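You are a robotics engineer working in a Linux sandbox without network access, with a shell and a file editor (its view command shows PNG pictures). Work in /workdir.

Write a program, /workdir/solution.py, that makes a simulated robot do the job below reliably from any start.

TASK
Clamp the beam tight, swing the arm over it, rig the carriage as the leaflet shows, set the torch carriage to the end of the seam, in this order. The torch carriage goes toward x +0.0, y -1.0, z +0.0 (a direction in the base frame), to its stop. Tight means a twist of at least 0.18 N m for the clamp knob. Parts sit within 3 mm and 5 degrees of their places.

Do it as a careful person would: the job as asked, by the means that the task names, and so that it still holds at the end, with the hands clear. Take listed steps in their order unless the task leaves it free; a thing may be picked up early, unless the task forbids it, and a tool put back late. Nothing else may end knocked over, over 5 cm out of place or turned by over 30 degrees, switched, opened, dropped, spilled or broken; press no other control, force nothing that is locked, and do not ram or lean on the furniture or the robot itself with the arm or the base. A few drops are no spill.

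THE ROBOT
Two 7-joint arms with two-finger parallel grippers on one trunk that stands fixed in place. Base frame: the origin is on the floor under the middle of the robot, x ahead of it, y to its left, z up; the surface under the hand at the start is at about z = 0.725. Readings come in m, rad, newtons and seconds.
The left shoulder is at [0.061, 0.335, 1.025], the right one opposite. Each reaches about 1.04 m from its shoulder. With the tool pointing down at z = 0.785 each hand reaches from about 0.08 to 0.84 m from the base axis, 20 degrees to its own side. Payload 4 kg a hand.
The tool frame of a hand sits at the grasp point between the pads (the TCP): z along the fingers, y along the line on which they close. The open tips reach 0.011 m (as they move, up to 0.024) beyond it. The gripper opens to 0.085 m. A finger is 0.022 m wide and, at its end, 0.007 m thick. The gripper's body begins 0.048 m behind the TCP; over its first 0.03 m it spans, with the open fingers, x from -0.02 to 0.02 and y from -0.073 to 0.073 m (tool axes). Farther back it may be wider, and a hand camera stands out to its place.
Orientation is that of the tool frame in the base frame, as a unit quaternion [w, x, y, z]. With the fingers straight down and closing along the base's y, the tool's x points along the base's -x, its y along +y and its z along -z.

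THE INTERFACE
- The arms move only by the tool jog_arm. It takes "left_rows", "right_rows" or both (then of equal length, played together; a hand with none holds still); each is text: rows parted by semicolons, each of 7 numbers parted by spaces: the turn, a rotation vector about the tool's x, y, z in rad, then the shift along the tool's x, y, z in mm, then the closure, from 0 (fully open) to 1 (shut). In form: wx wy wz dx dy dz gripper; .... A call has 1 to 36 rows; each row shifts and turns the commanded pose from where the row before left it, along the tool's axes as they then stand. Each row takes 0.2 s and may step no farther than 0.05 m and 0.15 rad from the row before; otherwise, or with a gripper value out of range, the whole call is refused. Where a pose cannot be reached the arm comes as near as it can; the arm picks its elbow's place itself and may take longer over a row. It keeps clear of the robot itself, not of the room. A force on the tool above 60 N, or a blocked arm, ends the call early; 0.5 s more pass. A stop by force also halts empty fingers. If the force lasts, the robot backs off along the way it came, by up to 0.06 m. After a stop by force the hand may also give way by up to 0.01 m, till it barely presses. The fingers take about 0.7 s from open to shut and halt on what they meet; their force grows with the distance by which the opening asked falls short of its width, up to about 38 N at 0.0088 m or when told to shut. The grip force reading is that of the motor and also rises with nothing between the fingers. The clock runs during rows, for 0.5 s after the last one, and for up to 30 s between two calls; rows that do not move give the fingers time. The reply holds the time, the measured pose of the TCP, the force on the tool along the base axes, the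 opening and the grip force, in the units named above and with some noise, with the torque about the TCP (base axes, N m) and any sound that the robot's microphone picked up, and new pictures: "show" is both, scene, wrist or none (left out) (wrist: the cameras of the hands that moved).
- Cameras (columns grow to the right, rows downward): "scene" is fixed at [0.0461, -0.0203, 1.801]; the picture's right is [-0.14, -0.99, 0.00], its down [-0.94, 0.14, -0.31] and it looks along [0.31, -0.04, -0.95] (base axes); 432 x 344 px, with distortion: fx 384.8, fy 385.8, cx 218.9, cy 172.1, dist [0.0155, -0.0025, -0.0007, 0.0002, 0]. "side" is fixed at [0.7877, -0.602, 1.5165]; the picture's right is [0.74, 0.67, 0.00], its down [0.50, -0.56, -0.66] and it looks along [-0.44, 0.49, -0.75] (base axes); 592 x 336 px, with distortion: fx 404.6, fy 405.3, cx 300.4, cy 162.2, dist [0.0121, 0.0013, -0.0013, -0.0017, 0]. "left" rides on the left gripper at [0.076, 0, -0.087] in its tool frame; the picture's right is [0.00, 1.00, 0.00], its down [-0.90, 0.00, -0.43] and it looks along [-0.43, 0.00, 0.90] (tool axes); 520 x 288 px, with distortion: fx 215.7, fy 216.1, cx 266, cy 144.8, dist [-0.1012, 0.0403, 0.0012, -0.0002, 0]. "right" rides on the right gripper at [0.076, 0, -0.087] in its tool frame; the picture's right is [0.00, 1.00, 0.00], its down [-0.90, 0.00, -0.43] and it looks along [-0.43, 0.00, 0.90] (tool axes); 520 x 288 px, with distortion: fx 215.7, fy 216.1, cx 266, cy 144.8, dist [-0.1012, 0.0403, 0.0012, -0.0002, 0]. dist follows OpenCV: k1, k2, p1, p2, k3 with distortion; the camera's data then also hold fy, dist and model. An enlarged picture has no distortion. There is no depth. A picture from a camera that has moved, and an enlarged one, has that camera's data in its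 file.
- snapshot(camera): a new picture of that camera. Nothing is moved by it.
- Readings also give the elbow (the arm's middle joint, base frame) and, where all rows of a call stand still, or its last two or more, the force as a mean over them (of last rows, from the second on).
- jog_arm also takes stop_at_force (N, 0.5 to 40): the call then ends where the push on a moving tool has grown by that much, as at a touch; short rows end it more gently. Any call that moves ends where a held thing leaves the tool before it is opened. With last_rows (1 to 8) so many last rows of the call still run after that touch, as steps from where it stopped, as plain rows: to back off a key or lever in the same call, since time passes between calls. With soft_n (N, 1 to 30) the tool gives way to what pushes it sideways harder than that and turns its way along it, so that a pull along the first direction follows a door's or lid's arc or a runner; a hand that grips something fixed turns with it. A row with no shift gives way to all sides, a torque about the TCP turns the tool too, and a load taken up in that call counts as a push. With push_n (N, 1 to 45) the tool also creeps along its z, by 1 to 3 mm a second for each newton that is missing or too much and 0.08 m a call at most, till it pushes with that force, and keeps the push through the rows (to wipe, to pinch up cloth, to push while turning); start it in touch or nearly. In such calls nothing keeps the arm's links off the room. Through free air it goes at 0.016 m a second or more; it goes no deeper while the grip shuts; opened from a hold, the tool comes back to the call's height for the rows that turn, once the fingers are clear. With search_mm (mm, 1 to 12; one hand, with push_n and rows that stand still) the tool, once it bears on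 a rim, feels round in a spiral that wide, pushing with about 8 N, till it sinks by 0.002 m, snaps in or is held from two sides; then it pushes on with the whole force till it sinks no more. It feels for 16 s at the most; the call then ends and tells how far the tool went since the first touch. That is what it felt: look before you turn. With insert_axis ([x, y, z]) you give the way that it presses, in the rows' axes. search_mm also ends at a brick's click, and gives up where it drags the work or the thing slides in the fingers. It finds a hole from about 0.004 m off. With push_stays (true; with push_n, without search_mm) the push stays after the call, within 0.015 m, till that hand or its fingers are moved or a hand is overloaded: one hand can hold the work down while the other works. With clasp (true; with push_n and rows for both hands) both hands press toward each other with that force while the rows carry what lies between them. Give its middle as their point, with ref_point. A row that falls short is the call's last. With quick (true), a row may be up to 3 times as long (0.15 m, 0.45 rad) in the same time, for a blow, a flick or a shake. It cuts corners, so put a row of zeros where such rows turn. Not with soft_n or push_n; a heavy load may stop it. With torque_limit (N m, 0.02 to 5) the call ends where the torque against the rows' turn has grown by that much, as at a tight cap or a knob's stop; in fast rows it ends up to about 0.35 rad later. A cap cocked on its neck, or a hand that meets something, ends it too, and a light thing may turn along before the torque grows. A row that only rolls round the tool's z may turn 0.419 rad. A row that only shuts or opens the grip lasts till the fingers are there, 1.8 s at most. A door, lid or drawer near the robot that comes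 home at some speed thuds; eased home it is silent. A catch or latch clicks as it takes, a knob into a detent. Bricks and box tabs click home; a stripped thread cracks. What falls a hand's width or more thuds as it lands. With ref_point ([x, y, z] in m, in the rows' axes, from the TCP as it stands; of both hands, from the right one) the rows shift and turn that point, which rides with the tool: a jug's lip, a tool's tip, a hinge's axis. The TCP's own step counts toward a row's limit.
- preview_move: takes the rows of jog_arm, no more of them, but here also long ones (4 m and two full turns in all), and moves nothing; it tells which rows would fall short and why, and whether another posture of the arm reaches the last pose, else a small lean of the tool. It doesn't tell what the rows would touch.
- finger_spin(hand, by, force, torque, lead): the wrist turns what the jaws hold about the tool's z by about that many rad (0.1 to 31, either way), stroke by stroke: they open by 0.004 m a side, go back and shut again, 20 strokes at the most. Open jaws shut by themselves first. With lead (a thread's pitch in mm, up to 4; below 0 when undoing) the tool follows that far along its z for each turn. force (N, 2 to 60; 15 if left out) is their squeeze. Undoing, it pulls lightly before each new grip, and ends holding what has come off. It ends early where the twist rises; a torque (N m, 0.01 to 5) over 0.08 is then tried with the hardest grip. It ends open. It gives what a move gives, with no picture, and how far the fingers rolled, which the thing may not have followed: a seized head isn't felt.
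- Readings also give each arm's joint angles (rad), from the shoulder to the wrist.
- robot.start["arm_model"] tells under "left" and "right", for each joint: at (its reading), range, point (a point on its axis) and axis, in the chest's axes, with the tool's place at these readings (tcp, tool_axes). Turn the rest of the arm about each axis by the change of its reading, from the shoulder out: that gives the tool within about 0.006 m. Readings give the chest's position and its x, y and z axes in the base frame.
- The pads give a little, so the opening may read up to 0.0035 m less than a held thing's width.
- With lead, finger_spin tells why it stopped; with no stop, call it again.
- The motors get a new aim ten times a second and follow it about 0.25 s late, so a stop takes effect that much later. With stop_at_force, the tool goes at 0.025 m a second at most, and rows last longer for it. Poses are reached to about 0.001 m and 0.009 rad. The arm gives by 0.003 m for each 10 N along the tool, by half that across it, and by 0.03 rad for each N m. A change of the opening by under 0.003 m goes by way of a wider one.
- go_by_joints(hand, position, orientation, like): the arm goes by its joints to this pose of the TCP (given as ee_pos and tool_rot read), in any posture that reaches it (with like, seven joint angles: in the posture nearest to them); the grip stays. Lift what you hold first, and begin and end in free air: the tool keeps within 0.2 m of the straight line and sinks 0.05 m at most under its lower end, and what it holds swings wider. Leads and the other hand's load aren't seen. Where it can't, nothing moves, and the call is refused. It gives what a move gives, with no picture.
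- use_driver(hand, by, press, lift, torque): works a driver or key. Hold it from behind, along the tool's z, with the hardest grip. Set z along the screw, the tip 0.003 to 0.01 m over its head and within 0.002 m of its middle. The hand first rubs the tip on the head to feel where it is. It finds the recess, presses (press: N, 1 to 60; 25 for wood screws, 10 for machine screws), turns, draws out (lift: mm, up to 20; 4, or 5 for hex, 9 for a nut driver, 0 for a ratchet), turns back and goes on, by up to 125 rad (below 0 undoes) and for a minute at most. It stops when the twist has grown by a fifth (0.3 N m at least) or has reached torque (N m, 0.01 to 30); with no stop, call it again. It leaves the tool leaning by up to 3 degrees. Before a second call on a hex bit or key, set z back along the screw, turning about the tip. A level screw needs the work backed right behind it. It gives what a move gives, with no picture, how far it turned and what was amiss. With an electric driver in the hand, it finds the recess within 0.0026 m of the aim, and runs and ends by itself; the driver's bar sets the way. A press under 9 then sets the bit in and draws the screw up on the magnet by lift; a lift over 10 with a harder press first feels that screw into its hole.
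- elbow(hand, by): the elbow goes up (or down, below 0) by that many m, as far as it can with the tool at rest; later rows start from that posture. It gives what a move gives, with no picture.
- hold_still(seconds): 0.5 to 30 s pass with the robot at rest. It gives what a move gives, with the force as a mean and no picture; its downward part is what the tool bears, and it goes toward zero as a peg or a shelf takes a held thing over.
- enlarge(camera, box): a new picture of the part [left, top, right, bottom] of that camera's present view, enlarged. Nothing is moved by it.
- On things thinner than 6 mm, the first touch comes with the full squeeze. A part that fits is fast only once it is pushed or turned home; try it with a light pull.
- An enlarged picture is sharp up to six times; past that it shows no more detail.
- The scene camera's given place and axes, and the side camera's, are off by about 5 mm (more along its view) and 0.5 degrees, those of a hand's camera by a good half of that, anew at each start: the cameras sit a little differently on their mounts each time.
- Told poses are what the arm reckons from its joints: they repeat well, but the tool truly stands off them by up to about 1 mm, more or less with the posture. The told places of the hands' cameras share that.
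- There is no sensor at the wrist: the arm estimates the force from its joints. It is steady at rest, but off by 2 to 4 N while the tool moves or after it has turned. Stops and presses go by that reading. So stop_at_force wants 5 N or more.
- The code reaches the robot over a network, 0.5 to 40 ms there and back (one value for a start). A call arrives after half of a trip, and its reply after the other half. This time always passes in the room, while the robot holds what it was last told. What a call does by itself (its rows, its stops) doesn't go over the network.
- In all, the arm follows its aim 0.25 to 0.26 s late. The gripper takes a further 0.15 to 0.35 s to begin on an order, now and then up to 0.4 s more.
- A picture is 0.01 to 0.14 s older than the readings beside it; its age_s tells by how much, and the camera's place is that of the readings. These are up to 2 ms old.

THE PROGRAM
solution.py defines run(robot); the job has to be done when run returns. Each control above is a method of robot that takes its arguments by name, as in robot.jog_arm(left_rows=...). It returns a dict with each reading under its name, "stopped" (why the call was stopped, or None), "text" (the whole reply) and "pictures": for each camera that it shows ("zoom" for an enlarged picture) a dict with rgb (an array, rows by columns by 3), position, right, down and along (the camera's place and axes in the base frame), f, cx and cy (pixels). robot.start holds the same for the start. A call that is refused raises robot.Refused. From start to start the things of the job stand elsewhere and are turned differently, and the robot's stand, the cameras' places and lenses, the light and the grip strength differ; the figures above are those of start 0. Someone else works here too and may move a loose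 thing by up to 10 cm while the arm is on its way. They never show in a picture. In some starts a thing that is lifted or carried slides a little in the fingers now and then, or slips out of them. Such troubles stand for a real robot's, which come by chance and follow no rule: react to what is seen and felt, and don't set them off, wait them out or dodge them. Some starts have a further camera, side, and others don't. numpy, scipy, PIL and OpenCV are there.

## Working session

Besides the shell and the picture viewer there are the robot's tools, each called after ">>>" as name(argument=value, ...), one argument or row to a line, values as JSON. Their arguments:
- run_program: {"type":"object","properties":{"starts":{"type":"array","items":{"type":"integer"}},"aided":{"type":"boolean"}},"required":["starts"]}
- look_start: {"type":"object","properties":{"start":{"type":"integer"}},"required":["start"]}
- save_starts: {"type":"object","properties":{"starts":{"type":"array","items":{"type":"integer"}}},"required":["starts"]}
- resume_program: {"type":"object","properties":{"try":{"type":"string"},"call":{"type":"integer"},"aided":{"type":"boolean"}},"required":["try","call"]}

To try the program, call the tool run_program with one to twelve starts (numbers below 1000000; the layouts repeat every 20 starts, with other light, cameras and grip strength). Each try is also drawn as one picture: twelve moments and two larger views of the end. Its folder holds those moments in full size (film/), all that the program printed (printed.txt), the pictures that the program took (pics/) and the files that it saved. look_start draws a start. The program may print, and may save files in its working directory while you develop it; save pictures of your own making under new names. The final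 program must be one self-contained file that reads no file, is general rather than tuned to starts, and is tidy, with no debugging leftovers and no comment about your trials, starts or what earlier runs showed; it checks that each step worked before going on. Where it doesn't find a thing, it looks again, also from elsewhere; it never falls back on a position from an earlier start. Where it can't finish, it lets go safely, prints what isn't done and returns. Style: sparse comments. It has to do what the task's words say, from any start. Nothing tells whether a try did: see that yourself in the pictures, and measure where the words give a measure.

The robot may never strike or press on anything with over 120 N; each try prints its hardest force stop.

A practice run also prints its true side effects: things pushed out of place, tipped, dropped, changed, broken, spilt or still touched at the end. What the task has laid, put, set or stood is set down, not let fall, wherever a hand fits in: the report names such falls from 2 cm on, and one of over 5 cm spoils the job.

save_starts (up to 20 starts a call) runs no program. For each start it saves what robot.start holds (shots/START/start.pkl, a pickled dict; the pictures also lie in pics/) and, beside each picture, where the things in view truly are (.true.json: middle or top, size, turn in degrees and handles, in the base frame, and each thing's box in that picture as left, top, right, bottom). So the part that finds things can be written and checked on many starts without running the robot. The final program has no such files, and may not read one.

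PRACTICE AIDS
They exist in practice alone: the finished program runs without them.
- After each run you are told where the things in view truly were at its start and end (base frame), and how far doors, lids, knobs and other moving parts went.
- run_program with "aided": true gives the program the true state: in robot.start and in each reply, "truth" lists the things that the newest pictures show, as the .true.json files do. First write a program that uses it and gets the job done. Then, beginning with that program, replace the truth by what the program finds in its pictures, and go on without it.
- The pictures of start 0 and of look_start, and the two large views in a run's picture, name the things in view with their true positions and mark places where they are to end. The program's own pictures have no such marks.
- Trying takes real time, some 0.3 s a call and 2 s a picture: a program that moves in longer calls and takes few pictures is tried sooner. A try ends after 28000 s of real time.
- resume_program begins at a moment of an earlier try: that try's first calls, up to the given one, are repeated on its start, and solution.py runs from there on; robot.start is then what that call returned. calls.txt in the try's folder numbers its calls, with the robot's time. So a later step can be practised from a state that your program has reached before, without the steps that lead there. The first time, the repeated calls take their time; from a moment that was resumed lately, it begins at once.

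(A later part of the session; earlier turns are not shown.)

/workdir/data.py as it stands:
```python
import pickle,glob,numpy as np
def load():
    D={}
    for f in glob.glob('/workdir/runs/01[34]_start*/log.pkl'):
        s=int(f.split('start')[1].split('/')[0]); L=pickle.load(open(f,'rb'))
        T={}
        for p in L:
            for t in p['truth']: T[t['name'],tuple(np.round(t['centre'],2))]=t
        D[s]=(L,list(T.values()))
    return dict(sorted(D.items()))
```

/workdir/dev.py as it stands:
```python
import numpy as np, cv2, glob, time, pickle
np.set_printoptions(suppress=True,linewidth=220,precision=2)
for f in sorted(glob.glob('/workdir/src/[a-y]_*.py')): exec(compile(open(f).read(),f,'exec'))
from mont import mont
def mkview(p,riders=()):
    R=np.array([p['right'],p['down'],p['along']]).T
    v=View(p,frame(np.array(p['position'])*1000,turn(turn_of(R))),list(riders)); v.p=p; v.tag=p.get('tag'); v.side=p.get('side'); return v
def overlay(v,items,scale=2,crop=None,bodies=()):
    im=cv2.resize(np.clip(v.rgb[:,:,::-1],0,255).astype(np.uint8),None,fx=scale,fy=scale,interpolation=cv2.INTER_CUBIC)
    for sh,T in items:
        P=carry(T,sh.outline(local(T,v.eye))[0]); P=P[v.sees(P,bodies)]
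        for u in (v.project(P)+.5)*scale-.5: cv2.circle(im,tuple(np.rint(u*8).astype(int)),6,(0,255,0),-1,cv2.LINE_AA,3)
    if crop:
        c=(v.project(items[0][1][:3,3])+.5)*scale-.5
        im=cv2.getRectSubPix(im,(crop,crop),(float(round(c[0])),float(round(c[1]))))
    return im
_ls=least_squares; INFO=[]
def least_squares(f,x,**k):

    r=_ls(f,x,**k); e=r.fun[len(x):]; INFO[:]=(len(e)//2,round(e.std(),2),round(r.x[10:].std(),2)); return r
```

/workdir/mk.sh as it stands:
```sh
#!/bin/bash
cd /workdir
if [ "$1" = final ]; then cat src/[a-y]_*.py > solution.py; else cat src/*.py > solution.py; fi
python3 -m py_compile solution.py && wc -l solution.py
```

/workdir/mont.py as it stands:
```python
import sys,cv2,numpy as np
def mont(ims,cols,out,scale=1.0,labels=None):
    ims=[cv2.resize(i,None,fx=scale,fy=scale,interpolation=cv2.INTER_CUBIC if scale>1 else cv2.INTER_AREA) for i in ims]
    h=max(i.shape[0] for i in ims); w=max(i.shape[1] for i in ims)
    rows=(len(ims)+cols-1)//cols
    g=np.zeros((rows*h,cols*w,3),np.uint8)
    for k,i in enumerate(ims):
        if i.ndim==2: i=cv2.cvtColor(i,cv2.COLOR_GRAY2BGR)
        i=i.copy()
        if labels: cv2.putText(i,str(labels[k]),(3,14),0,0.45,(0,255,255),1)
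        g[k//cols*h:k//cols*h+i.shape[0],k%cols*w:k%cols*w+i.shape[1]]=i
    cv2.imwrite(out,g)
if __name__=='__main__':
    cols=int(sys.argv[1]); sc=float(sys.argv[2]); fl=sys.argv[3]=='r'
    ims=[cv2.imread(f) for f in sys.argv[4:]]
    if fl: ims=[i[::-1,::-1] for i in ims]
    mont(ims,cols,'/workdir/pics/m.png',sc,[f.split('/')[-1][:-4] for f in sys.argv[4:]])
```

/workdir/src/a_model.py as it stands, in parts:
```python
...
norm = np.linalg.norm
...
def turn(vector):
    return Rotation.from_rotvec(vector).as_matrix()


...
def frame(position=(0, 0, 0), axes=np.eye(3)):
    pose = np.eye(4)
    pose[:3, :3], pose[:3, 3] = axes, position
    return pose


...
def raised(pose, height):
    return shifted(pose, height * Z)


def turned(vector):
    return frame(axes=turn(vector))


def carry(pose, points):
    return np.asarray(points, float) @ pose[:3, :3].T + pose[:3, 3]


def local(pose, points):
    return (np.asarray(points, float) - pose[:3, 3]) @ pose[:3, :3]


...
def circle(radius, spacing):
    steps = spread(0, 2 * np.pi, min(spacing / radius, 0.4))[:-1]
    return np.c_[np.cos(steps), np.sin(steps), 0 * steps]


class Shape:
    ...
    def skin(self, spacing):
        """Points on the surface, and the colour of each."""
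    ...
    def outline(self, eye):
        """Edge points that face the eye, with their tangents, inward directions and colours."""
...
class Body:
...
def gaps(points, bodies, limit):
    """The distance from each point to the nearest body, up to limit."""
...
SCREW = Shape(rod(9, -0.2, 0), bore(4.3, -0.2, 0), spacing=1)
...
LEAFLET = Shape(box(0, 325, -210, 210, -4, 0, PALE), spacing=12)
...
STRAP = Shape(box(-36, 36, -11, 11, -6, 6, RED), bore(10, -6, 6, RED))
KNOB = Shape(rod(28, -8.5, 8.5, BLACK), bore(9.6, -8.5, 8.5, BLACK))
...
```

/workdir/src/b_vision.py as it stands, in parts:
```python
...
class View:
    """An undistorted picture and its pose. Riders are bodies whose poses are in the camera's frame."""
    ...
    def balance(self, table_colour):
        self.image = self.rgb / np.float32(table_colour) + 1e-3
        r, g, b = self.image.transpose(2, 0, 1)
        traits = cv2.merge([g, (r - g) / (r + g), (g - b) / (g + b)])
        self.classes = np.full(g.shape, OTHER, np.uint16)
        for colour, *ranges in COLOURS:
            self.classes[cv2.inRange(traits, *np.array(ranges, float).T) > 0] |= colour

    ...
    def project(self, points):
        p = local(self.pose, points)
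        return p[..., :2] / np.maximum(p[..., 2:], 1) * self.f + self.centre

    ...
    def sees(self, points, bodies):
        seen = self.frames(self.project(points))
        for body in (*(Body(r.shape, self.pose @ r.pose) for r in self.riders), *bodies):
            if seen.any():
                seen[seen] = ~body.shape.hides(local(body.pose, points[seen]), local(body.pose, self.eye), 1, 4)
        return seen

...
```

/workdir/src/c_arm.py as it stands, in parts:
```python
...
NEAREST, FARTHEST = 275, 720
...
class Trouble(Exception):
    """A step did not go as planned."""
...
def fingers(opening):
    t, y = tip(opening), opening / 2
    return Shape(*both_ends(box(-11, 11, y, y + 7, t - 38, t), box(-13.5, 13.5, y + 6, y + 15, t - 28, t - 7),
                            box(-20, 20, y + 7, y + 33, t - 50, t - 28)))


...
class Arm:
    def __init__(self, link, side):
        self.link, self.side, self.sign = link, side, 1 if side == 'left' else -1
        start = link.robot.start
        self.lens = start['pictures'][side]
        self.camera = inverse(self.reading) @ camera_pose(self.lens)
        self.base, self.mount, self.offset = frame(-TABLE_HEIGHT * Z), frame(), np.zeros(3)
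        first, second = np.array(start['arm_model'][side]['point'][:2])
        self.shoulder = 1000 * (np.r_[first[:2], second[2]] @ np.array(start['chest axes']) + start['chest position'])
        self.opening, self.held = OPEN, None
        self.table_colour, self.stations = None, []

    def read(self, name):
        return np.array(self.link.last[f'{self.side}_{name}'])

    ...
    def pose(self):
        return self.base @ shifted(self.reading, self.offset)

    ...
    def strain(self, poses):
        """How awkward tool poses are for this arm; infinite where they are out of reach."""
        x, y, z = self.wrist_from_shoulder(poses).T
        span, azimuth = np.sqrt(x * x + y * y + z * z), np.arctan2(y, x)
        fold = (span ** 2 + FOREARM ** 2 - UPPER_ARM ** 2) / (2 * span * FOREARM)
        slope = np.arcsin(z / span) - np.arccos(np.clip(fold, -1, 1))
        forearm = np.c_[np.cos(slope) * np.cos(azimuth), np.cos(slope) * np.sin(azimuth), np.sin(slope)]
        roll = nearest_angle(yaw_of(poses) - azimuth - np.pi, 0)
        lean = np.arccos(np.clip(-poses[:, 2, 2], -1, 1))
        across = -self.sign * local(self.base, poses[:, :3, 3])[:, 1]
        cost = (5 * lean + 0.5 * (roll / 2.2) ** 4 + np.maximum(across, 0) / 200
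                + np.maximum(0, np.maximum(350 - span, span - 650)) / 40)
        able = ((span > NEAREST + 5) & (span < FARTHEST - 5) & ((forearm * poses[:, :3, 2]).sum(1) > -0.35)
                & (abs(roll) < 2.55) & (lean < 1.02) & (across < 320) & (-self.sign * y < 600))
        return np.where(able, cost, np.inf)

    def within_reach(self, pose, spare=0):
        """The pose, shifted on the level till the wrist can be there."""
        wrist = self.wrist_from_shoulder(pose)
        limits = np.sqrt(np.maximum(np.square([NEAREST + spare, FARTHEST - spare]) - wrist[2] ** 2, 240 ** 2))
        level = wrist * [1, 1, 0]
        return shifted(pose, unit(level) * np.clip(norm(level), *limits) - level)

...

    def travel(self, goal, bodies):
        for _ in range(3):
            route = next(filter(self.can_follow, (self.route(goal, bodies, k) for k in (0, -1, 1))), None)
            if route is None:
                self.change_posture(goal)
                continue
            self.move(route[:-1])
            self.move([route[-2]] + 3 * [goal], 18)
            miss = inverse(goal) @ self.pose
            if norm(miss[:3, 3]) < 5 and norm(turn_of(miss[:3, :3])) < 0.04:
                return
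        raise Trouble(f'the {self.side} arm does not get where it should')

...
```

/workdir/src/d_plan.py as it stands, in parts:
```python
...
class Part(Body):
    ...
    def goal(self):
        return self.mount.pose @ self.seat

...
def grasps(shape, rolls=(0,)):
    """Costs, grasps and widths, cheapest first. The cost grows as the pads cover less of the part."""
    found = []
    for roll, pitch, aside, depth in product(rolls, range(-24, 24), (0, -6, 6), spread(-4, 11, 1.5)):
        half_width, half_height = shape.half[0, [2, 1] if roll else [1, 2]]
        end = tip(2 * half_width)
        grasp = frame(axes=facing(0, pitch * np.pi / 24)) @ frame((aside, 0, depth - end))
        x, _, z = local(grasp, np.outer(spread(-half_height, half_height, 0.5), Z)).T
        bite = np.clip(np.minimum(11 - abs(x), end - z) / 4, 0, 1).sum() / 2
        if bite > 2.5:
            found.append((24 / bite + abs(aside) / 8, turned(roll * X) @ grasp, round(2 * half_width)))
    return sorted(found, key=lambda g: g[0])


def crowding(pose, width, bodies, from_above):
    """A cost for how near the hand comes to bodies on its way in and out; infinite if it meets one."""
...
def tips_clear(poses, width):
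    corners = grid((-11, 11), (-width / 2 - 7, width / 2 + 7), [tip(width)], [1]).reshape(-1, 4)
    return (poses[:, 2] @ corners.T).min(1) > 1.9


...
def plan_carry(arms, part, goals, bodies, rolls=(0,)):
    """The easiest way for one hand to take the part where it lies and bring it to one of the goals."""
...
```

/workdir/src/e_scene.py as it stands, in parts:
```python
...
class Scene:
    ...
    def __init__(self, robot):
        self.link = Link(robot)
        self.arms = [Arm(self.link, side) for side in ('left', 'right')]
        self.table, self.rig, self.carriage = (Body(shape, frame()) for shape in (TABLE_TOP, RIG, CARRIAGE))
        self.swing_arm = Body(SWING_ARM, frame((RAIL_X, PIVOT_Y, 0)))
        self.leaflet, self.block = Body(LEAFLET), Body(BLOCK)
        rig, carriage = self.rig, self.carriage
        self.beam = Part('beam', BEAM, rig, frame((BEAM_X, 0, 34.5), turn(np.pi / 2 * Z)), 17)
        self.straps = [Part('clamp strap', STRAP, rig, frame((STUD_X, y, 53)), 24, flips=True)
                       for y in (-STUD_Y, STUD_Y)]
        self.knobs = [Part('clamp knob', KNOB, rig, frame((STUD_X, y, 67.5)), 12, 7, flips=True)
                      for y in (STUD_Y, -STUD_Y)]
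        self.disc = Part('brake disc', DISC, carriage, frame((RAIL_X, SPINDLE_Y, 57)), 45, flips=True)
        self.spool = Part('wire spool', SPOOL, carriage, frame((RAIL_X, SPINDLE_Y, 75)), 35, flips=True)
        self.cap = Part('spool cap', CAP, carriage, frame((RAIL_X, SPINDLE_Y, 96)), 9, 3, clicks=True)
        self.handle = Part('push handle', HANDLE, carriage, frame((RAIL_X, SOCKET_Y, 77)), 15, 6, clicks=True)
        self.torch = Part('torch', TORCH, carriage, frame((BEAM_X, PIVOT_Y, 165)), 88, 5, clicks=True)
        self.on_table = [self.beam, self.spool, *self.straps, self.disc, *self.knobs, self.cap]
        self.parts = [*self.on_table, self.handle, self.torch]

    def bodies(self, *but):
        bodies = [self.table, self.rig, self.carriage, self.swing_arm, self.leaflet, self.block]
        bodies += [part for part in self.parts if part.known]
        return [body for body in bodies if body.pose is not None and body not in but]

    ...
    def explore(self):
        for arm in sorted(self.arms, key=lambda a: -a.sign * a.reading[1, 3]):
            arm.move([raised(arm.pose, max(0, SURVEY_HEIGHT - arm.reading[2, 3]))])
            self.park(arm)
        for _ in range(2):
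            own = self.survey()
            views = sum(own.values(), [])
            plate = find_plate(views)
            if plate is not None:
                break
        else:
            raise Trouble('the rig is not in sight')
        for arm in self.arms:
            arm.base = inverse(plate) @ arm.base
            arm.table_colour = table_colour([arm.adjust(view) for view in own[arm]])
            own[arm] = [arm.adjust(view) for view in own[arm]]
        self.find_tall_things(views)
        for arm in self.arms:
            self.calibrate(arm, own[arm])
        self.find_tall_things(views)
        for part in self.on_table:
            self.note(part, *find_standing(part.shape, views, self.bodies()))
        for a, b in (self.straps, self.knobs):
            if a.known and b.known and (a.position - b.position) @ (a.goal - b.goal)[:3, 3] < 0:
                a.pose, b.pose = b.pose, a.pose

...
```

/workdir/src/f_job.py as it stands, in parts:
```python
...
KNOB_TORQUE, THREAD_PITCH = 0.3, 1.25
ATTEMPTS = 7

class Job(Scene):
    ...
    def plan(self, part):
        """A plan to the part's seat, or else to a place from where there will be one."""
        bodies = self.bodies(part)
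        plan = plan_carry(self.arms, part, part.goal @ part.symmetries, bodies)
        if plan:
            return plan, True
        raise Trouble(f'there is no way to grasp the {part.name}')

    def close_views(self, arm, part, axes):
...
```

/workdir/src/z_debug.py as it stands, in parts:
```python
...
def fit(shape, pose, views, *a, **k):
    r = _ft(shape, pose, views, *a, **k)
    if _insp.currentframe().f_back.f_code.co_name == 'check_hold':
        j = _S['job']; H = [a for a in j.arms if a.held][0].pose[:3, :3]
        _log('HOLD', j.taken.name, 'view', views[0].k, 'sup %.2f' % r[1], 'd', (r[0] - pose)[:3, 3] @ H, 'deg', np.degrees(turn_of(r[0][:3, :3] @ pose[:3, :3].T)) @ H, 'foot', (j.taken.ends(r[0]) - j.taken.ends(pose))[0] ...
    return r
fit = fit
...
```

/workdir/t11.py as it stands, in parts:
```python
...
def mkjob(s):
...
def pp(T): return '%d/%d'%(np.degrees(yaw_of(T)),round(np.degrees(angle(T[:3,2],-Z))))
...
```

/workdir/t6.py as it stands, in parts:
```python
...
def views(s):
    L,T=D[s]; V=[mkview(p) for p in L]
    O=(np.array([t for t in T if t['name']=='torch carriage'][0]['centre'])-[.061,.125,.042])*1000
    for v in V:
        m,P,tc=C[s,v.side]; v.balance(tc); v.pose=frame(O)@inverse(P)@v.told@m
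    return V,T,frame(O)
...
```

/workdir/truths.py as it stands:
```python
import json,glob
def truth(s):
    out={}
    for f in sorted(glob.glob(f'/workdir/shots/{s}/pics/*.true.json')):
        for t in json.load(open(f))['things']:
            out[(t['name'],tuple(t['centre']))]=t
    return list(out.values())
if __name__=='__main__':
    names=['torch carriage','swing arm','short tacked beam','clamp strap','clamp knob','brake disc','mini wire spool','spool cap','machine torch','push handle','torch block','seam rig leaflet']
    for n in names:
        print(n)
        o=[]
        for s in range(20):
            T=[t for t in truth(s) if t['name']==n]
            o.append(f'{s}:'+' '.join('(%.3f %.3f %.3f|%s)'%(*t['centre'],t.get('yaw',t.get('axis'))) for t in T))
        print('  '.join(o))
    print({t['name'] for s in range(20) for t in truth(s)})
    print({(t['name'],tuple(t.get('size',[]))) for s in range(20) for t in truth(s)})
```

```bash
cd /workdir && python3 - <<'E'
s=open('src/d_plan.py').read()
s=s.replace('''    found = []
''','''    found, section = [], (shape.high[1], min(shape.high[2], -shape.low[2]))
''').replace("shape.half[0, [2, 1] if roll else [1, 2]]","section[::-1] if roll else section")
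open('src/d_plan.py','w').write(s)
E
cat > t12.py <<'E'
from t11 import *
for s in (13,9):
  j=mkjob(s); j.beam.pose=j.beam.goal
  print([a.shoulder for a in j.arms])
  for p in j.straps:
    print(p.position,p.goal[:3,3]); B=j.bodies(p); n=0
    if plan_carry(j.arms,p,p.goal@p.symmetries,B): continue
    for (c,g,w),a in product(grasps(p.shape),j.arms):
        S=p.pose@p.symmetries@g; G=p.goal@p.symmetries@g
        if np.isfinite(a.strain(S)).any() and tips_clear(S,w)[a.strain(S).argmin()] and n<8:
            n+=1; print(a.side,'%.1f'%c,pp(S[a.strain(S).argmin()]),a.strain(S),a.strain(G),crowding(S[a.strain(S).argmin()],w,B,False),crowding(G[a.strain(G).argmin()],w,B,True))
E
python3 t12.py; python3 -c "
import pickle
for s in range(20):
    d=pickle.load(open(f'/workdir/shots/{s}/start.pkl','rb')); print(d['chest position'],d['chest axes'][0],d['left_ee_pos'],d['right_ee_pos'],d['left_joint angles'][6],d['right_joint angles'][6])" | head -20
```

```text
[array([  59.67,  329.82, 1024.8 ]), array([  59.93, -330.18, 1024.8 ])]
[ -85. -400.    6.] [ -80. -160.   53.]
right 3.8 174/8 [ inf 1.67  inf  inf] [ inf 0.66  inf 3.02] inf 0.0
right 3.8 174/7 [ inf  inf 1.67  inf] [3.02  inf 0.66  inf] inf 0.0
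right 4.6 174/15 [ inf 1.44  inf  inf] [ inf 1.31  inf  inf] inf 0.0
right 4.6 174/7 [ inf  inf 1.82  inf] [2.92  inf 0.66  inf] inf inf
right 4.6 174/8 [ inf 1.82  inf  inf] [ inf 0.66  inf 2.92] inf inf
right 4.6 174/23 [ inf  inf 1.96  inf] [ inf  inf 1.96  inf] inf 0.0
right 4.6 174/15 [ inf  inf 1.44  inf] [ inf  inf 1.31  inf] inf 0.0
right 4.6 174/23 [ inf 1.96  inf  inf] [ inf 1.96  inf  inf] inf 0.0
[158. 272.   6.] [-80. 160.  53.]
[array([  60.1,  330.1, 1024.7]), array([  60.1, -329.9, 1024.7])]
[ -59. -394.    6.] [ -80. -160.   53.]
[-154.  446.    6.] [-80. 160.  53.]
left 6.1 -52/30 [ inf  inf 4.84  inf] [inf inf inf inf] 0.0 0.0
left 6.1 127/30 [inf inf inf 4.3] [ inf 2.62  inf  inf] 0.0 inf
left 6.1 127/30 [4.3 inf inf inf] [ inf  inf 2.62  inf] 0.0 inf
left 6.1 -52/30 [ inf 4.84  inf  inf] [inf inf inf inf] 0.0 inf
left 6.3 127/38 [4.3   inf 4.95  inf] [ inf  inf 3.27  inf] 0.03977228294257736 inf
left 6.3 -53/38 [5.49  inf 4.95  inf] [inf inf inf inf] 0.0 0.6213067432892165
left 6.3 127/38 [ inf 4.95  inf 4.3 ] [ inf 3.27  inf  inf] 0.03977228294257854 inf
left 6.3 -52/38 [ inf 4.95  inf 5.49] [inf inf inf inf] 0.0 inf
[0.0002, -0.0001, 1.0246] [1.0, 0.0004, 0.0] [0.5395, 0.0641, 1.069] [0.4334, -0.3287, 1.0888] 2.454 2.478
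[-0.0002, 0.0, 1.0249] [1.0, 0.0004, 0.0] [0.439, 0.1354, 1.1068] [0.4896, -0.2366, 1.0521] 2.552 2.47
[-0.0, -0.0, 1.025] [1.0, 0.0004, 0.0] [0.4539, 0.2995, 1.0258] [0.5237, -0.1435, 1.022] 2.538 2.48
[-0.0001, 0.0001, 1.0248] [1.0, 0.0, 0.0] [0.452, 0.0844, 1.0582] [0.4761, -0.375, 1.0759] 2.464 -2.693
[0.0001, -0.0001, 1.0247] [1.0, 0.0, 0.0] [0.4855, 0.2444, 1.0168] [0.4284, -0.1666, 1.0859] 2.78 2.512
[0.0001, 0.0001, 1.0247] [1.0, 0.0, 0.0] [0.4536, 0.076, 1.0505] [0.4859, -0.3954, 1.0608] 2.457 -2.648
[0.0001, 0.0001, 1.025] [1.0, 0.0004, 0.0] [0.45, 0.0938, 1.0942] [0.4428, -0.3151, 1.1041] 2.484 2.576
[0.0, 0.0001, 1.0248] [1.0, 0.0004, 0.0] [0.4408, 0.1308, 1.1105] [0.5546, -0.4206, 1.0101] 2.454 -2.447
[-0.0, 0.0, 1.0248] [1.0, 0.0004, 0.0] [0.4432, 0.1222, 1.0997] [0.4797, -0.2558, 1.0152] 2.512 2.44
[0.0001, 0.0001, 1.0247] [1.0, 0.0, 0.0] [0.484, 0.2465, 1.0692] [0.4297, -0.1655, 1.1055] 2.843 2.508
[-0.0001, 0.0001, 1.0247] [1.0, 0.0004, 0.0] [0.5258, 0.1368, 1.0286] [0.4085, -0.2113, 1.0935] 2.494 2.447
[0.0, 0.0, 1.0248] [1.0, 0.0004, 0.0] [0.4614, 0.2879, 1.0358] [0.4293, -0.1649, 1.0667] 2.525 2.505
[0.0, -0.0, 1.0249] [1.0, 0.0004, 0.0] [0.3736, 0.044, 1.0292] [0.4141, -0.352, 1.1047] 2.262 2.492
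[-0.0002, -0.0002, 1.0248] [1.0, 0.0004, 0.0] [0.4472, 0.1064, 1.061] [0.4972, -0.3625, 1.0877] 2.473 -2.662
[0.0001, -0.0001, 1.0248] [1.0, 0.0, 0.0] [0.4541, 0.073, 1.1054] [0.3874, -0.2483, 1.1103] 2.459 2.347
[-0.0, 0.0001, 1.0248] [1.0, 0.0004, 0.0] [0.4276, 0.1684, 1.076] [0.4937, -0.228, 1.0664] 2.585 2.48
[0.0001, -0.0, 1.0247] [1.0, 0.0004, 0.0] [0.5376, 0.0794, 1.0027] [0.4389, -0.3204, 1.1088] 2.47 2.594
[-0.0, 0.0002, 1.0248] [1.0, 0.0004, 0.0] [0.5196, 0.1581, 1.0284] [0.4207, -0.1861, 1.0928] 2.548 2.559
[0.0002, -0.0, 1.0249] [1.0, 0.0004, 0.0] [0.486, 0.3968, 1.0292] [0.5187, -0.1625, 1.004] -2.812 2.51
[-0.0001, 0.0, 1.0248] [1.0, 0.0004, 0.0] [0.4555, 0.2966, 1.0383] [0.5202, -0.1559, 1.0022] 2.571 2.482
```

```bash
cd /workdir && python3 - <<'E'
s=open('src/c_arm.py').read()
a=s.index("        cost = (5 * lean"); b=s.index("    def within_reach")
s=s[:a]+'''        cost = (5 * lean + 0.5 * (roll / 2.2) ** 6 + np.maximum(across, 0) / 200
                + np.maximum(0, np.maximum(350 - span, span - 650)) / 40)
        for pose in self.missed:
            apart = poses - pose
            cost += 20 * ((norm(apart[:, :3, 3], axis=1) < 130) & (norm(apart[:, :3, :3], axis=(1, 2)) < 0.3))
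        able = ((span > NEAREST + 5) & (span < FARTHEST - 5) & ((forearm * poses[:, :3, 2]).sum(1) > -0.35)
                & (lean < 1.02) & (across < 320) & (-self.sign * y < 600))
        return np.where(able, cost, np.inf)

'''+s[b:]
s=s.replace("self.table_colour, self.stations = None, []","self.table_colour, self.stations, self.missed = None, [], []")
s=s.replace('''    def travel(self, goal, bodies):
''','''    def travel(self, goal, bodies):
        self.missed.append(goal)
''').replace('''< 0.04:
                return
''','''< 0.04:
                self.missed.pop()
                return
''')
open('src/c_arm.py','w').write(s)
s=open('src/f_job.py').read()
s=s.replace('''        raise Trouble(f'there is no way to grasp the {part.name}')
''','''        if part.shape.is_round:
            ways = [(0 * X, 0, (0,)), (np.pi / 2 * Y, 0, (0,))]
        else:
            tilt = 0.78 * np.arctan2(*part.shape.high[1:])
            ways = [(0 * X, 0, (0,)), (tilt * X, TIPPING_GAP, (-np.pi / 2, np.pi / 2)),
                    ((np.pi / 2 + tilt) * X, TIPPING_GAP, (0,))]
        for attitude, gap, rolls in ways:
            places = list(self.resting_places(part, turn(attitude), gap))
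            plan = places and plan_carry(self.arms, part, places, bodies, rolls)
            if plan:
                return plan, False
        raise Trouble(f'there is no way to grasp the {part.name}')

    def resting_places(self, part, attitude, gap):
        points = part.shape.skin(5)[0]
        for spot, yaw in product(self.free_spots, np.arange(24) * np.pi / 12):
            pose = frame(spot + (gap - (points @ attitude[2]).min()) * Z, turn(yaw * Z) @ attitude)
            new = norm(pose[:3, 3] - part.position) > 60 or abs(pose[2, 2] - part.pose[2, 2]) > 0.1
            if new and gaps(carry(raised(pose, 10), points), self.bodies(part), 9).min() > 8:
                yield from (pose, pose @ turned(np.pi * Z))
''').replace("ATTEMPTS = 7","TIPPING_GAP, ATTEMPTS = 7, 7")
open('src/f_job.py','w').write(s)
s=open('src/e_scene.py').read()
s=s.replace('''self.handle, self.torch]

''','''self.handle, self.torch]
        self.free_spots = [np.array([8, y, 12]) for y in (-100, -30)]

''',1)
s=s.replace('''        for a, b in (self.straps''','''        if self.beam.known:
            self.free_spots.append(self.beam.position * [1, 1, 0])
        for a, b in (self.straps''')
open('src/e_scene.py','w').write(s)
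E
export OMP_NUM_THREADS=1 OPENBLAS_NUM_THREADS=1; (python3 t11.py 0 9 3 > /tmp/a.txt 2>&1 & python3 t11.py 13 1 > /tmp/b.txt 2>&1; wait); cat /tmp/a.txt /tmp/b.txt; ./mk.sh
```

```text
0 14s beam r c1.3 -92/0>-90/0 d-0,9.5 1s | strap r c4.0 131/0>-180/0 d0,3.5 1s | strap l c4.9 104/0>-180/0 d0,3.5 1s | knob l c3.4 161/0>164/0 d0,6.5 1s | knob r c2.0 -160/0>-165/0 d0,6.5 1s | disc l c5.4 -176/0>-120/0 d0,2.0 1s | spool l c1.6 175/0>-105/0 d0,11.0 2s | cap l c3.0 -164/0>119/0 d-0,5.0 1s | handle r c2.2 165/0>-90/0 d-0,11.0 3s | torch r c1.1 -179/0>180/0 d0,11.0 1s | slide r -90/0
9 10s strap l c17.9 -52/30>0/30 d-6,0.5 1s | cap l c5.2 169/7>-135/7 d-0,3.5 0s | slide r -90/0
3 10s strap r c7.1 127/8>180/8 d0,2.0 1s | disc l c11.9 -178/15>-120/15 d6,0.5 1s | slide r -90/0
13 11s strap r c12.4 -6/8>0/8 d0,2.0 1s | disc l c11.9 -174/15>-120/15 d6,0.5 1s | slide r -90/0
1 10s strap r c6.3 175/8>180/8 d0,2.0 0s | knob l c6.4 -153/15>-150/15 d-0,3.5 1s | cap r c7.2 -83/7>-105/7 d-0,3.5 1s | slide l 89/0
1476 solution.py
```

>>> run_program(
  starts=[106,107],
  aided=true,
)

```text
start 106: the program ran to its end; ended at 340 s after 296 calls; force stops 0; side effects: none; picture: runs/015_start106/film.png
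truly, at the start (base frame, m): short tacked beam middle [0.341, -0.016, 0.737], turned -89.0 degrees; clamp strap middle [0.425, 0.291, 0.731], turned 82.0 degrees; clamp strap middle [0.358, -0.291, 0.731], turned 26.0 degrees; brake disc middle [0.466, 0.426, 0.73], turned -80.0 degrees; mini wire spool middle [0.662, 0.349, 0.738], turned 42.0 degrees; clamp knob middle [0.405, 0.355, 0.733], turned -42.0 degrees; clamp knob middle [0.414, -0.366, 0.733], turned 152.0 degrees; machine torch middle [0.495, -0.279, 0.798], turned -82.0 degrees; push handle middle [0.504, -0.344, 0.835], turned -82.0 degrees; spool cap middle [0.59, 0.294, 0.733], turned 19.0 degrees; torch carriage middle [0.561, 0.125, 0.767], slid to 0.0 (shut 0.0, open 0.22); swing arm middle [0.561, 0.065, 0.861], turned to 0.0 degrees (shut 0.0, open 90.0); seam rig leaflet middle [0.732, -0.042, 0.858], turned -90.0 degrees; torch block middle [0.499, -0.309, 0.771], turned -82.0 degrees
truly, at the end (base frame, m): short tacked beam middle [0.451, 0.0, 0.759], turned -90.0 degrees; clamp strap middle [0.421, 0.16, 0.778], turned 90.0 degrees; clamp strap middle [0.419, -0.159, 0.778], turned 90.0 degrees; brake disc middle [0.466, 0.426, 0.73], turned -80.0 degrees; mini wire spool middle [0.662, 0.349, 0.738], turned 42.0 degrees; clamp knob middle [0.441, 0.158, 0.798], turned -93.0 degrees; clamp knob middle [0.414, -0.366, 0.733], turned 152.0 degrees; machine torch middle [0.495, -0.279, 0.798], turned -82.0 degrees; push handle middle [0.504, -0.344, 0.835], turned -82.0 degrees; spool cap middle [0.59, 0.294, 0.733], turned 19.0 degrees; torch carriage middle [0.561, 0.125, 0.767], slid to 0.0 (shut 0.0, open 0.22); torch block middle [0.499, -0.309, 0.771], turned -82.0 degrees
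truly, parts that move: torch carriage slides from 0 (shut) to 220 (open) mm: 0 at the start, 0 to 0 on the way, 0 at the end; swing arm turns from 0 (shut) to 90 (open) degrees: 0 at the start, 0 to 0 on the way, 0 at the end
Stopped because it found no way there; nothing moved. Not done: fit and tighten the clamp knob; fit and tighten the clamp knob; swing the arm over the beam; fit the brake disc; fit the wire spool; fit the spool cap; fit the push handle; fit the torch; run the carriage to the end of the seam.
t=340 real=377 cpu=35 247 TROUBLE the clamp knob is not where it was | PREVIEW can_follow/travel/go fall short: row 19, 20, 21, 22, 23, 24, 25 (row 19: the arm would meet the robot's body; short by 0.031 m and 0.035 rad; another posture of the arm reaches the last pose) | PREVIEW can_follow/travel/go row 27, 28, 29, 30, 31, 32, 33, 34, 35, 36 (row 27: the arm would meet the robot's body; short by 0.016 m and 0.122 rad; another posture of the arm reaches the last pose) | PREVIEW can_follow/travel/go 28, 29, 30, 31, 32, 33, 34, 35, 36 (row 25: joint 6, 7 at its end (1 is at the shoulder); short by 0.011 m and 0.14 ra

start 107: the program ran to its end; ended at 1446 s after 985 calls; force stops 0; side effects: none; picture: runs/015_start107/film.png
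truly, at the start (base frame, m): short tacked beam middle [0.228, -0.03, 0.737], turned -82.0 degrees; clamp strap middle [0.456, 0.303, 0.731], turned -82.0 degrees; clamp strap middle [0.591, -0.138, 0.731], turned -135.0 degrees; brake disc middle [0.386, 0.395, 0.73], turned 66.0 degrees; mini wire spool middle [0.553, 0.269, 0.738], turned -112.0 degrees; clamp knob middle [0.345, 0.248, 0.733], turned 166.0 degrees; clamp knob middle [0.594, -0.364, 0.733], turned 159.0 degrees; machine torch middle [0.42, -0.383, 0.798], turned -113.0 degrees; push handle middle [0.394, -0.443, 0.835], turned -113.0 degrees; spool cap middle [0.508, 0.412, 0.733], turned 172.0 degrees; torch carriage middle [0.461, 0.075, 0.767], slid to 0.0 (shut 0.0, open 0.22); swing arm middle [0.461, 0.015, 0.861], turned to 0.0 degrees (shut 0.0, open 90.0); torch block middle [0.408, -0.41, 0.771], turned -113.0 degrees; seam rig leaflet middle [0.76, -0.005, 0.858], turned -94.0 degrees
truly, at the end (base frame, m): short tacked beam middle [0.351, -0.05, 0.759], turned -90.0 degrees; clamp strap middle [0.32, 0.109, 0.778], turned -93.0 degrees; clamp strap middle [0.32, -0.21, 0.778], turned -90.0 degrees; brake disc middle [0.386, 0.395, 0.73], turned 66.0 degrees; mini wire spool middle [0.553, 0.269, 0.738], turned -112.0 degrees; clamp knob middle [0.32, 0.11, 0.792], turned 133.0 degrees; clamp knob middle [0.34, -0.217, 0.798], turned -106.0 degrees; machine torch middle [0.42, -0.383, 0.798], turned -113.0 degrees; push handle middle [0.394, -0.443, 0.835], turned -113.0 degrees; spool cap middle [0.508, 0.412, 0.733], turned 172.0 degrees; torch carriage middle [0.461, 0.075, 0.767], slid to 0.0 (shut 0.0, open 0.22); torch block middle [0.408, -0.41, 0.771], turned -113.0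 degrees
truly, parts that move: torch carriage slides from 0 (shut) to 220 (open) mm: 0 at the start, 0 to 0 on the way, 0 at the end; swing arm turns from 0 (shut) to 90 (open) degrees: 0 at the start, 0 to 0 on the way, 0 at the end
Stopped because the clamp knob is not where it was. Not done: fit and tighten the clamp knob; swing the arm over the beam; fit the brake disc; fit the wire spool; fit the spool cap; fit the push handle; fit the torch; run the carriage to the end of the seam.
t=1446 real=1367 cpu=120 335 TROUBLE the clamp knob is not where it was | 468 TROUBLE the clamp knob is not where it was | 571 TROUBLE the clamp knob is not where it was | PREVIEW can_follow/travel/go ld fall short: row 10, 11, 12, 13 (row 10: joint 6, 7 at its end (1 is at the shoulder); short by 0.002 m and 0.105 rad; another posture of the arm reaches the last pose) | PREVIEW can_follow/travel/park 28, 29, 30, 31, 32, 33, 34, 35, 36 (row 28: joint 6, 7 at its end (1 is at the shoulder); short by 0.003 m and 0.07 rad; another posture of the arm reaches the last pose) | PREVIEW can_follow/travel/go uld fall short: ro
```

```bash
cd /workdir && cat > lg.sh <<'E'
#!/bin/bash
# usage: lg.sh RUN from to
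awk -v a=$2 -v b=$3 '{ if ($1 ~ /^[0-9]+$/) n=$1; if (n>=a && n<=b) print }' /workdir/runs/$1/log.txt | sed -e 's/  */ /g; s/\[ /[/g' -e "${Q:-s/ q \[[^]]*\]//}" | cut -c1-${W:-200}
E
grep -E "^(CAL|HOLD|PLAN)" runs/015_start106/log.txt | sed 's/  */ /g' | cut -c1-200; ./lg.sh 015_start106 222 250
```

```text
CAL left mount [ 0.6 -0.9 8.1] [ 4.9 3.9 -3.7] O [501.2 0.7 724.2] yaw -0.4 cam [ 76.4 -0.0 -86.6] off [0.8 0.7 0.3] 2s
CAL right mount [1.5 0.2 2.3] [-1.4 -3.0 6.4] O [497.1 -0.4 726.4] yaw 0.6 cam [ 76.3 -0.1 -86.7] off [-1.2 -0.4 0.5] 2s
PLAN beam left cost 1.3 seat True grasp [-0.0 0.0 14.6] pick [-159.2 -15.8 27.1] y90 l0 put [-49.0 -0.0 49.1] y90 l0 0.7s
HOLD beam view 28 sup 0.77 d [-0.3 -0.2 -0.1] deg [-0.1 -0.6 -0.0] foot [-0.3 -0.3 1.9]
PLAN clamp strap right cost 4.5 seat True grasp [ 0.0 0.0 20.8] pick [-142.5 -290.7 26.8] y116 l0 put [ -80.0 -160.0 73.8] y-180 l0 0.7s
HOLD clamp strap view 35 sup 0.75 d [-0.0 -0.2 0.5] deg [-0.1 -0.1 0.2] foot [-0.0 -0.4 0.4]
PLAN clamp strap left cost 3.1 seat True grasp [ 0.0 0.0 20.8] pick [-75.0 290.8 26.8] y172 l0 put [-80.0 160.0 73.8] y-180 l0 0.5s
HOLD clamp strap view 41 sup 0.83 d [-0.1 -0.1 -0.4] deg [-0.0 -0.1 -0.0] foot [-0.1 -0.1 -0.4]
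PLAN clamp knob left cost 1.8 seat True grasp [ 0.0 0.0 17.4] pick [-94.5 355.2 25.9] y179 l0 put [-80.0 160.0 84.9] y-180 l0 0.6s
HOLD clamp knob view 47 sup 0.75 d [-3.3 -0.2 2.9] deg [-0.0 4.0 0.0] foot [-3.9 -0.3 2.9]
PLAN clamp knob right cost 7.4 seat True grasp [ 0.0 0.0 12.9] pick [-250.5 136.5 131.6] y-91 l45 put [-80.0 160.0 80.4] y-180 l0 1.3s
PLAN clamp knob right cost 7.4 seat True grasp [ 0.0 0.0 12.9] pick [-250.5 136.5 131.6] y-91 l45 put [-80.0 160.0 80.4] y-180 l0 1.7s
PLAN clamp knob right cost 7.4 seat True grasp [ 0.0 0.0 12.9] pick [-250.5 136.5 131.6] y-91 l45 put [-80.0 160.0 80.4] y-180 l0 1.4s
PLAN clamp knob right cost 7.4 seat True grasp [ 0.0 0.0 12.9] pick [-250.5 136.5 131.6] y-91 l45 put [-80.0 160.0 80.4] y-180 l0 1.9s
PLAN clamp knob right cost 7.4 seat True grasp [ 0.0 0.0 12.9] pick [-250.5 136.5 131.6] y-91 l45 put [-80.0 160.0 80.4] y-180 l0 1.9s
PLAN clamp knob right cost 7.4 seat True grasp [ 0.0 0.0 12.9] pick [-250.5 136.5 131.6] y-91 l45 put [-80.0 160.0 80.4] y-180 l0 2.0s
 222 view 45 close_views/approach/fit_part
 224 268.8 l travel/go/approach [-94.2 354.3 97.9] y179 l0 e[0.4 -0.9 -0.2] r[-2 6 -8] F [-0.3 0.2 -0.4] w42.4 {"left joints allow a turn about the tool's z of": [4.189, -4.363]}
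 225 270.1 l travel/go/approach [-95.6 355.5 86.2] y179 l0 e[-1.0 0.3 0.3] r[-4 -6 2] F [0.8 -0.3 1.3] w42.4 {"left joints allow a turn about the tool's z of": [4.189, -4.363]}
 226 view 46 approach/fit_part/tighten
NOTE examine/approach/fit_part clamp knob q0.74 True [-96.0 354.8 7.0] z[-7.0 0.7 -56.9] x-0.7 d[-1.5 -0.3 -1.5]
 227 271.7 l reach_in/take/fit_part [-88.9 355.0 58.7] y179 l7 e[0.7 0.8 -0.3] r[5 0 0] F [-0.3 -0.8 1.3] w42.4 {"left joints allow a turn about the tool's z of": [4.189, -4.189]}
 228 272.8 l reach_in/take/fit_part [-90.7 353.1 48.3] y179 l7 e[0.2 -1.3 0.2] r[-1 6 0] F [0.3 0.5 0.3] w42.4 {"left joints allow a turn about the tool's z of": [4.189, -4.189]}
 229 274.8 l reach_in/take/fit_part [-93.8 355.8 24.7] y179 l7 e[0.1 1.2 0.4] r[-1 -6 0] F [0.0 -0.2 0.8] w42.4 {"left joints allow a turn about the tool's z of": [4.189, -4.189]}
 230 276.1 l grip/take/fit_part [-93.1 354.7 26.2] y179 l7 e[0.7 -1.1 1.5] r[-2 2 -2] F [-1.4 -1.7 4.4] w27.2 {"left joints allow a turn about the tool's z of": [4.189, -4.189]}
 231 277.2 l take/fit_part/tighten [-86.4 355.0 42.6] y179 l7 e[-0.4 0.8 -2.0] r[2 2 2] F [-0.5 -1.0 -1.7] w27.2 {"left joints allow a turn about the tool's z of": [4.189, -4.189]}
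 233 280.8 l travel/go/insert [-79.8 160.3 116.1] y180 l0 e[-0.4 0.3 -0.8] r[2 0 -2] F [-0.7 1.1 -0.1] w27.2 {"left joints allow a turn about the tool's z of": [4.538, -3.665]}
 234 282.2 l travel/go/insert [-79.6 160.2 117.1] y180 l0 e[-0.2 0.2 0.2] r[0 0 -2] F [-0.6 0.6 -0.9] w27.2 {"left joints allow a turn about the tool's z of": [4.538, -3.665]}
 235 view 47 check_hold/lower/insert
HOLD clamp knob view 47 sup 0.75 d [-3.3 -0.2 2.9] deg [-0.0 4.0 0.0] foot [-3.9 -0.3 2.9]
 236 283.3 l lower/insert/fit_part [-74.4 159.2 113.0] y-180 l4 e[0.2 -0.6 0.5] r[-6 -4 10] F [-1.4 -1.2 -0.6] w27.2 {"left joints allow a turn about the tool's z of": [4.538, -3.665]}
 237 284.4 l lower/insert/fit_part [-75.2 160.1 108.3] y180 l4 e[-0.6 0.3 -0.2] r[0 2 0] F [-0.9 -1.6 1.0] w27.2 {"left joints allow a turn about the tool's z of": [4.538, -3.665]}
 238 285.4 l lower/insert/fit_part [-74.0 160.2 105.8] y180 l4 e[0.6 0.4 0.8] r[6 -4 -1] F [-1.3 -0.1 0.2] w27.2 {"left joints allow a turn about the tool's z of": [4.538, -3.665]}
 239 287.1 l feel/sink/lower [-73.7 160.0 97.3] y180 l4 e[0.3 -0.2 13.8] r[0 0 0] F [1.0 -0.7 0.9] w27.2 {'stopped': "stopped in row 6 (left hand): TOUCH; the commanded pose now lies on the row's line
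 240 288.2 l feel/sink/lower [-73.7 160.0 97.3] y180 l4 e[0.0 0.0 13.8] r[0 0 0] F [-0.4 0.0 0.0] w27.2 {'stopped': "stopped in row 3 (left hand): TOUCH; the commanded pose now lies on the row's line,
 241 289.4 l grip/release/fit_part [-73.8 160.0 97.3] y180 l4 e[-0.1 0.0 0.0] r[0 0 0] F [-0.4 0.1 -0.9] w41.2 {"left joints allow a turn about the tool's z of": [4.538, -3.665]}
 242 291.5 l release/fit_part/tighten [-70.9 159.8 156.9] y180 l4 e[-0.8 0.2 -0.3] r[0 0 0] F [0.5 0.0 -1.5] w41.2 {"left joints allow a turn about the tool's z of": [4.538, -3.84]}
 243 view 48 fit_part/tighten
 245 292.7 l travel/go/go_to_see [-125.5 160.0 180.9] y180 l3 e[0.8 0.2 0.5] r[0 -4 0] F [0.0 -0.3 -1.1] w41.2 {"left joints allow a turn about the tool's z of": [4.887, -3.84]}
 246 294.0 l travel/go/go_to_see [-126.0 159.6 179.7] y180 l4 e[0.3 -0.2 -0.7] r[-4 6 0] F [-0.1 0.6 -1.7] w41.2 {"left joints allow a turn about the tool's z of": [4.887, -3.84]}
 247 view 49 close_views/fit_part/tighten
NOTE examine/fit_part/tighten clamp knob q0.03 False [-82.4 160.1 74.5] z[-5.7 0.2 -57.0] x-0.2 d[-3.4 -0.3 -0.8]
## 247 TROUBLE the clamp knob is not where it was
 249 299.0 l travel/go/go_to_see [-111.6 146.6 241.5] y23 l8 e[-0.7 -0.1 0.4] r[3 6 -9] F [-0.1 1.7 -0.3] w85.1 {"left joints allow a turn about the tool's z of": [2.094, -5.236]}
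 250 300.3 l travel/go/go_to_see [-110.6 147.0 241.2] y23 l9 e[0.3 0.3 0.1] r[1 -7 3] F [1.0 1.6 0.0] w85.1 {"left joints allow a turn about the tool's z of": [2.094, -5.236]}
```

```bash
cd /workdir && cat > dev.py <<'E'
import os; os.environ['OMP_NUM_THREADS']=os.environ['OPENBLAS_NUM_THREADS']='1'
import numpy as np, cv2, glob, time, pickle, sys
np.set_printoptions(suppress=True,linewidth=220,precision=2)
for f in sorted(glob.glob('/workdir/src/[a-y]_*.py')): exec(compile(open(f).read(),f,'exec'))
from mont import mont
G=globals()
@lru_cache(4)
def raw(run): return pickle.load(open(glob.glob(f'/workdir/runs/{run}/views.pkl')[-1],'rb'))
def view(run,k):
    d=raw(run)[k]; p=dict(d['p']); p['rgb']=cv2.imdecode(p['rgb'],1)[:,:,::-1]
    v=View(p,[Body(fingers(round(d['w'])),d['rider'])]); v.pose=d['pose']; v.d=d; v.raw=p['rgb']
    if d['tc'] is not None: v.balance(d['tc'])
    v.B=[Body(G[n],P) for n,P in d['bodies']]
    return v
def overlay(v,items,scale=2,crop=None,bodies=()):
    im=cv2.resize(np.ascontiguousarray(v.raw[:,:,::-1]),None,fx=scale,fy=scale,interpolation=cv2.INTER_CUBIC)
    im=(255*(im/255)**G.get('GAMMA',0.75)).astype(np.uint8)
    for sh,T in items:
        P=carry(T,sh.outline(local(T,v.eye))[0]); P=P[v.sees(P,bodies)]
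        for u in (v.project(P)+.5)*scale-.5: cv2.circle(im,tuple(np.rint(u*8).astype(int)),6,(0,255,0),-1,cv2.LINE_AA,3)
    if crop:
        c=(v.project(items[0][1][:3,3])+.5)*scale-.5
        im=cv2.getRectSubPix(im,(crop,crop),(float(round(c[0])),float(round(c[1]))))
    return im
E
cat > sv.py <<'E'
from dev import *
run=sys.argv[1]; sc=float(sys.argv[2]); ks=list(map(int,sys.argv[3:])); ims=[]
for k in ks:
    v=view(run,k); it=[(b.shape,b.pose) for b in v.B[4:] if b.shape is not LEAFLET]
    ims.append(overlay(v,it,sc))
mont(ims,int(1600/520/sc),'pics/m.png',1,ks)
E
cat > t13.py <<'E'
from dev import *
r='015_start106'; ims=[]
P=frame((-95,355,8.5))
V=[view(r,k) for k in (45,46)]
P,s=fit(KNOB,P,V,(10,10,1,0,0,0)); print(P[:3,3],s)
for v in V: ims.append(overlay(v,[(KNOB,P)],3.5,500))
v=view(r,47); ims.append(overlay(v,[(KNOB,v.d['hand']@v.d['held'])],3.5,500))
for k in (48,49):
    v=view(r,k); ims.append(overlay(v,[(SCREW,frame((-75,160,75)))],2.2,500))
v=view(r,41); ims.append(overlay(v,[(STRAP,v.d['hand']@v.d['held'])],2,500))
mont(ims,3,'pics/m.png')
E
python3 t13.py;  grep -E "^(CAL|HOLD|NOTE exam|NOTE hunt)" runs/015_start107/log.txt | sed 's/  */ /g' | cut -c1-170 | head -32
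```

```text
[-94.87 354.84   8.12] 0.7697583976336945
CAL left mount [ 0.8 -2.4 4.7] [-1.5 3.0 -3.0] O [399.8 -49.7 724.3] yaw -1.1 cam [ 76.3 0.1 -86.7] off [-0.6 0.4 0.1] 1s
CAL right mount [-0.2 -0.9 0.1] [-1.0 -0.9 6.9] O [400.5 -50.9 725.3] yaw -0.6 cam [ 76.3 -0.1 -86.6] off [ 0.6 -0.8 0.5] 2s
NOTE examine/approach/fit_part beam q0.55 True [-172.2 20.0 11.9] z[ 1.8 -0.2 57.3] x-82.6 d[ 0.0 -0.0 -0.6]
HOLD beam view 28 sup 0.60 d [-0.2 0.4 -0.9] deg [ 0.1 -1.2 0.1] foot [-0.2 0.7 2.9]
NOTE examine/fit_part beam q0.66 True [-48.4 -1.1 33.2] z[-0.5 0.5 57.3] x-90.0 d[ 0.5 -0.2 -1.3]
NOTE examine/approach/fit_part beam q0.66 True [-48.6 -1.0 33.9] z[-0.5 0.5 57.3] x-90.1 d[-0.1 0.1 0.7]
HOLD beam view 36 sup 0.59 d [ 0.2 0.5 -0.7] deg [ 0.1 -0.1 0.1] foot [ 0.2 1.0 -0.5]
NOTE examine/fit_part beam q0.66 True [-47.8 -0.6 33.9] z[-0.1 0.5 57.3] x-90.0 d[ 0.7 0.1 -0.2]
NOTE examine/approach/fit_part clamp strap q0.84 True [190.1 -88.4 6.0] z[ 0.1 -0.5 -57.3] x-45.1 d[-0.3 -0.2 -0.0]
HOLD clamp strap view 43 sup 0.78 d [-0.1 0.5 0.3] deg [ 0.1 -0.6 -0.1] foot [-0.1 0.5 -0.1]
NOTE examine/fit_part clamp strap q0.86 True [ -79.9 -160.8 53.0] z[ 0.5 0.9 -57.3] x0.0 d[ 0.0 -0.5 0.2]
NOTE examine/approach/fit_part clamp strap q0.83 True [ 55.4 353.7 5.6] z[ 0.5 0.2 -57.3] x7.7 d[-0.6 1.0 -0.4]
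HOLD clamp strap view 49 sup 0.84 d [-0.6 -0.5 0.4] deg [-0.1 -0.7 -0.0] foot [-0.6 -0.5 -0.1]
NOTE examine/fit_part clamp strap q0.85 True [-80.0 160.0 52.5] z[ 0.3 0.4 -57.3] x-0.2 d[-0.2 0.2 -0.3]
NOTE examine/approach/fit_part clamp knob q0.82 True [-55.6 298.4 7.0] z[ -2.7 -0.4 -57.2] x-13.2 d[-1.1 1.1 -1.5]
HOLD clamp knob view 55 sup 0.67 d [-1.1 -0.3 0.6] deg [-0.0 3.9 0.0] foot [-1.7 -0.3 0.6]
NOTE examine/fit_part/tighten clamp knob q0.75 True [-80.5 160.6 74.0] z[ -2.8 -0.0 -57.2] x-14.8 d[ 0.3 -0.1 0.8]
NOTE examine/tighten clamp knob q0.70 True [-80.5 160.0 67.3] z[ 3.6 1.8 57.2] x-0.1 d[-0.5 0.0 -0.2]
NOTE examine/approach/fit_part clamp knob q0.73 True [ 192.5 -314.3 6.8] z[ -6.5 1.0 -56.9] x-0.7 d[-1.1 -0.4 -1.7]
HOLD clamp knob view 63 sup 0.72 d [-4.1 0.5 3.8] deg [ 0.0 3.1 -0.0] foot [-4.5 0.5 3.8]
NOTE examine/fit_part/tighten clamp knob q0.02 False [ -83.3 -159.9 71.3] z[-11.2 -0.8 -56.2] x-0.1 d[-4.1 0.1 -3.4]
NOTE hunt/fit_part/tighten clamp knob q0.28 False [ -59.6 -167.9 72.3] z[ 56.0 -11.5 3.9] x65.3 d[19.6 -7.9 -2.4]
NOTE hunt/fit_part/tighten clamp knob q0.23 False [ 125.2 -823.4 80.0] z[-48.8 -29.9 1.7] x-56.8 d[140.2 -77.2 71.5]
NOTE hunt/fit_part/tighten clamp knob q0.28 False [ -58.3 -167.8 70.4] z[57.0 -4.8 3.1] x0.6 d[-43.3 578.4 61.9]
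NOTE hunt/fit_part/tighten clamp knob q0.23 False [ 116.5 -814.3 80.4] z[-19.3 54.0 -0.2] x19.7 d[131.5 -68.1 71.9]
NOTE hunt/fit_part/tighten clamp knob q0.40 True [ 114.6 -893.6 70.2] z[-52.0 24.0 -0.4] x67.0 d[ 129.6 -147.5 61.7]
NOTE examine/approach/fit_part clamp knob q0.00 False None 
NOTE hunt/fit_part/tighten clamp knob q0.23 False [ 152.6 -833.4 141.8] z[-50.6 -26.9 -0.5] x-62.5 d[38.0 60.2 71.6]
NOTE hunt/fit_part/tighten clamp knob q0.27 False [ 116.4 -819.0 79.8] z[-20.0 53.7 -0.2] x20.6 d[131.2 -74.3 71.3]
NOTE hunt/fit_part/tighten clamp knob q0.36 True [ 118.2 -886.4 70.4] z[ 50.1 -27.9 -0.5] x61.4 d[ 133.0 -141.7 61.9]
NOTE examine/approach/fit_part clamp knob q0.00 False None 
NOTE hunt/fit_part/tighten clamp knob q0.21 False [ 69.8 -942.6 91.6] z[-39.2 -41.8 0.2] x-43.0 d[-48.4 -56.2 21.2]
```

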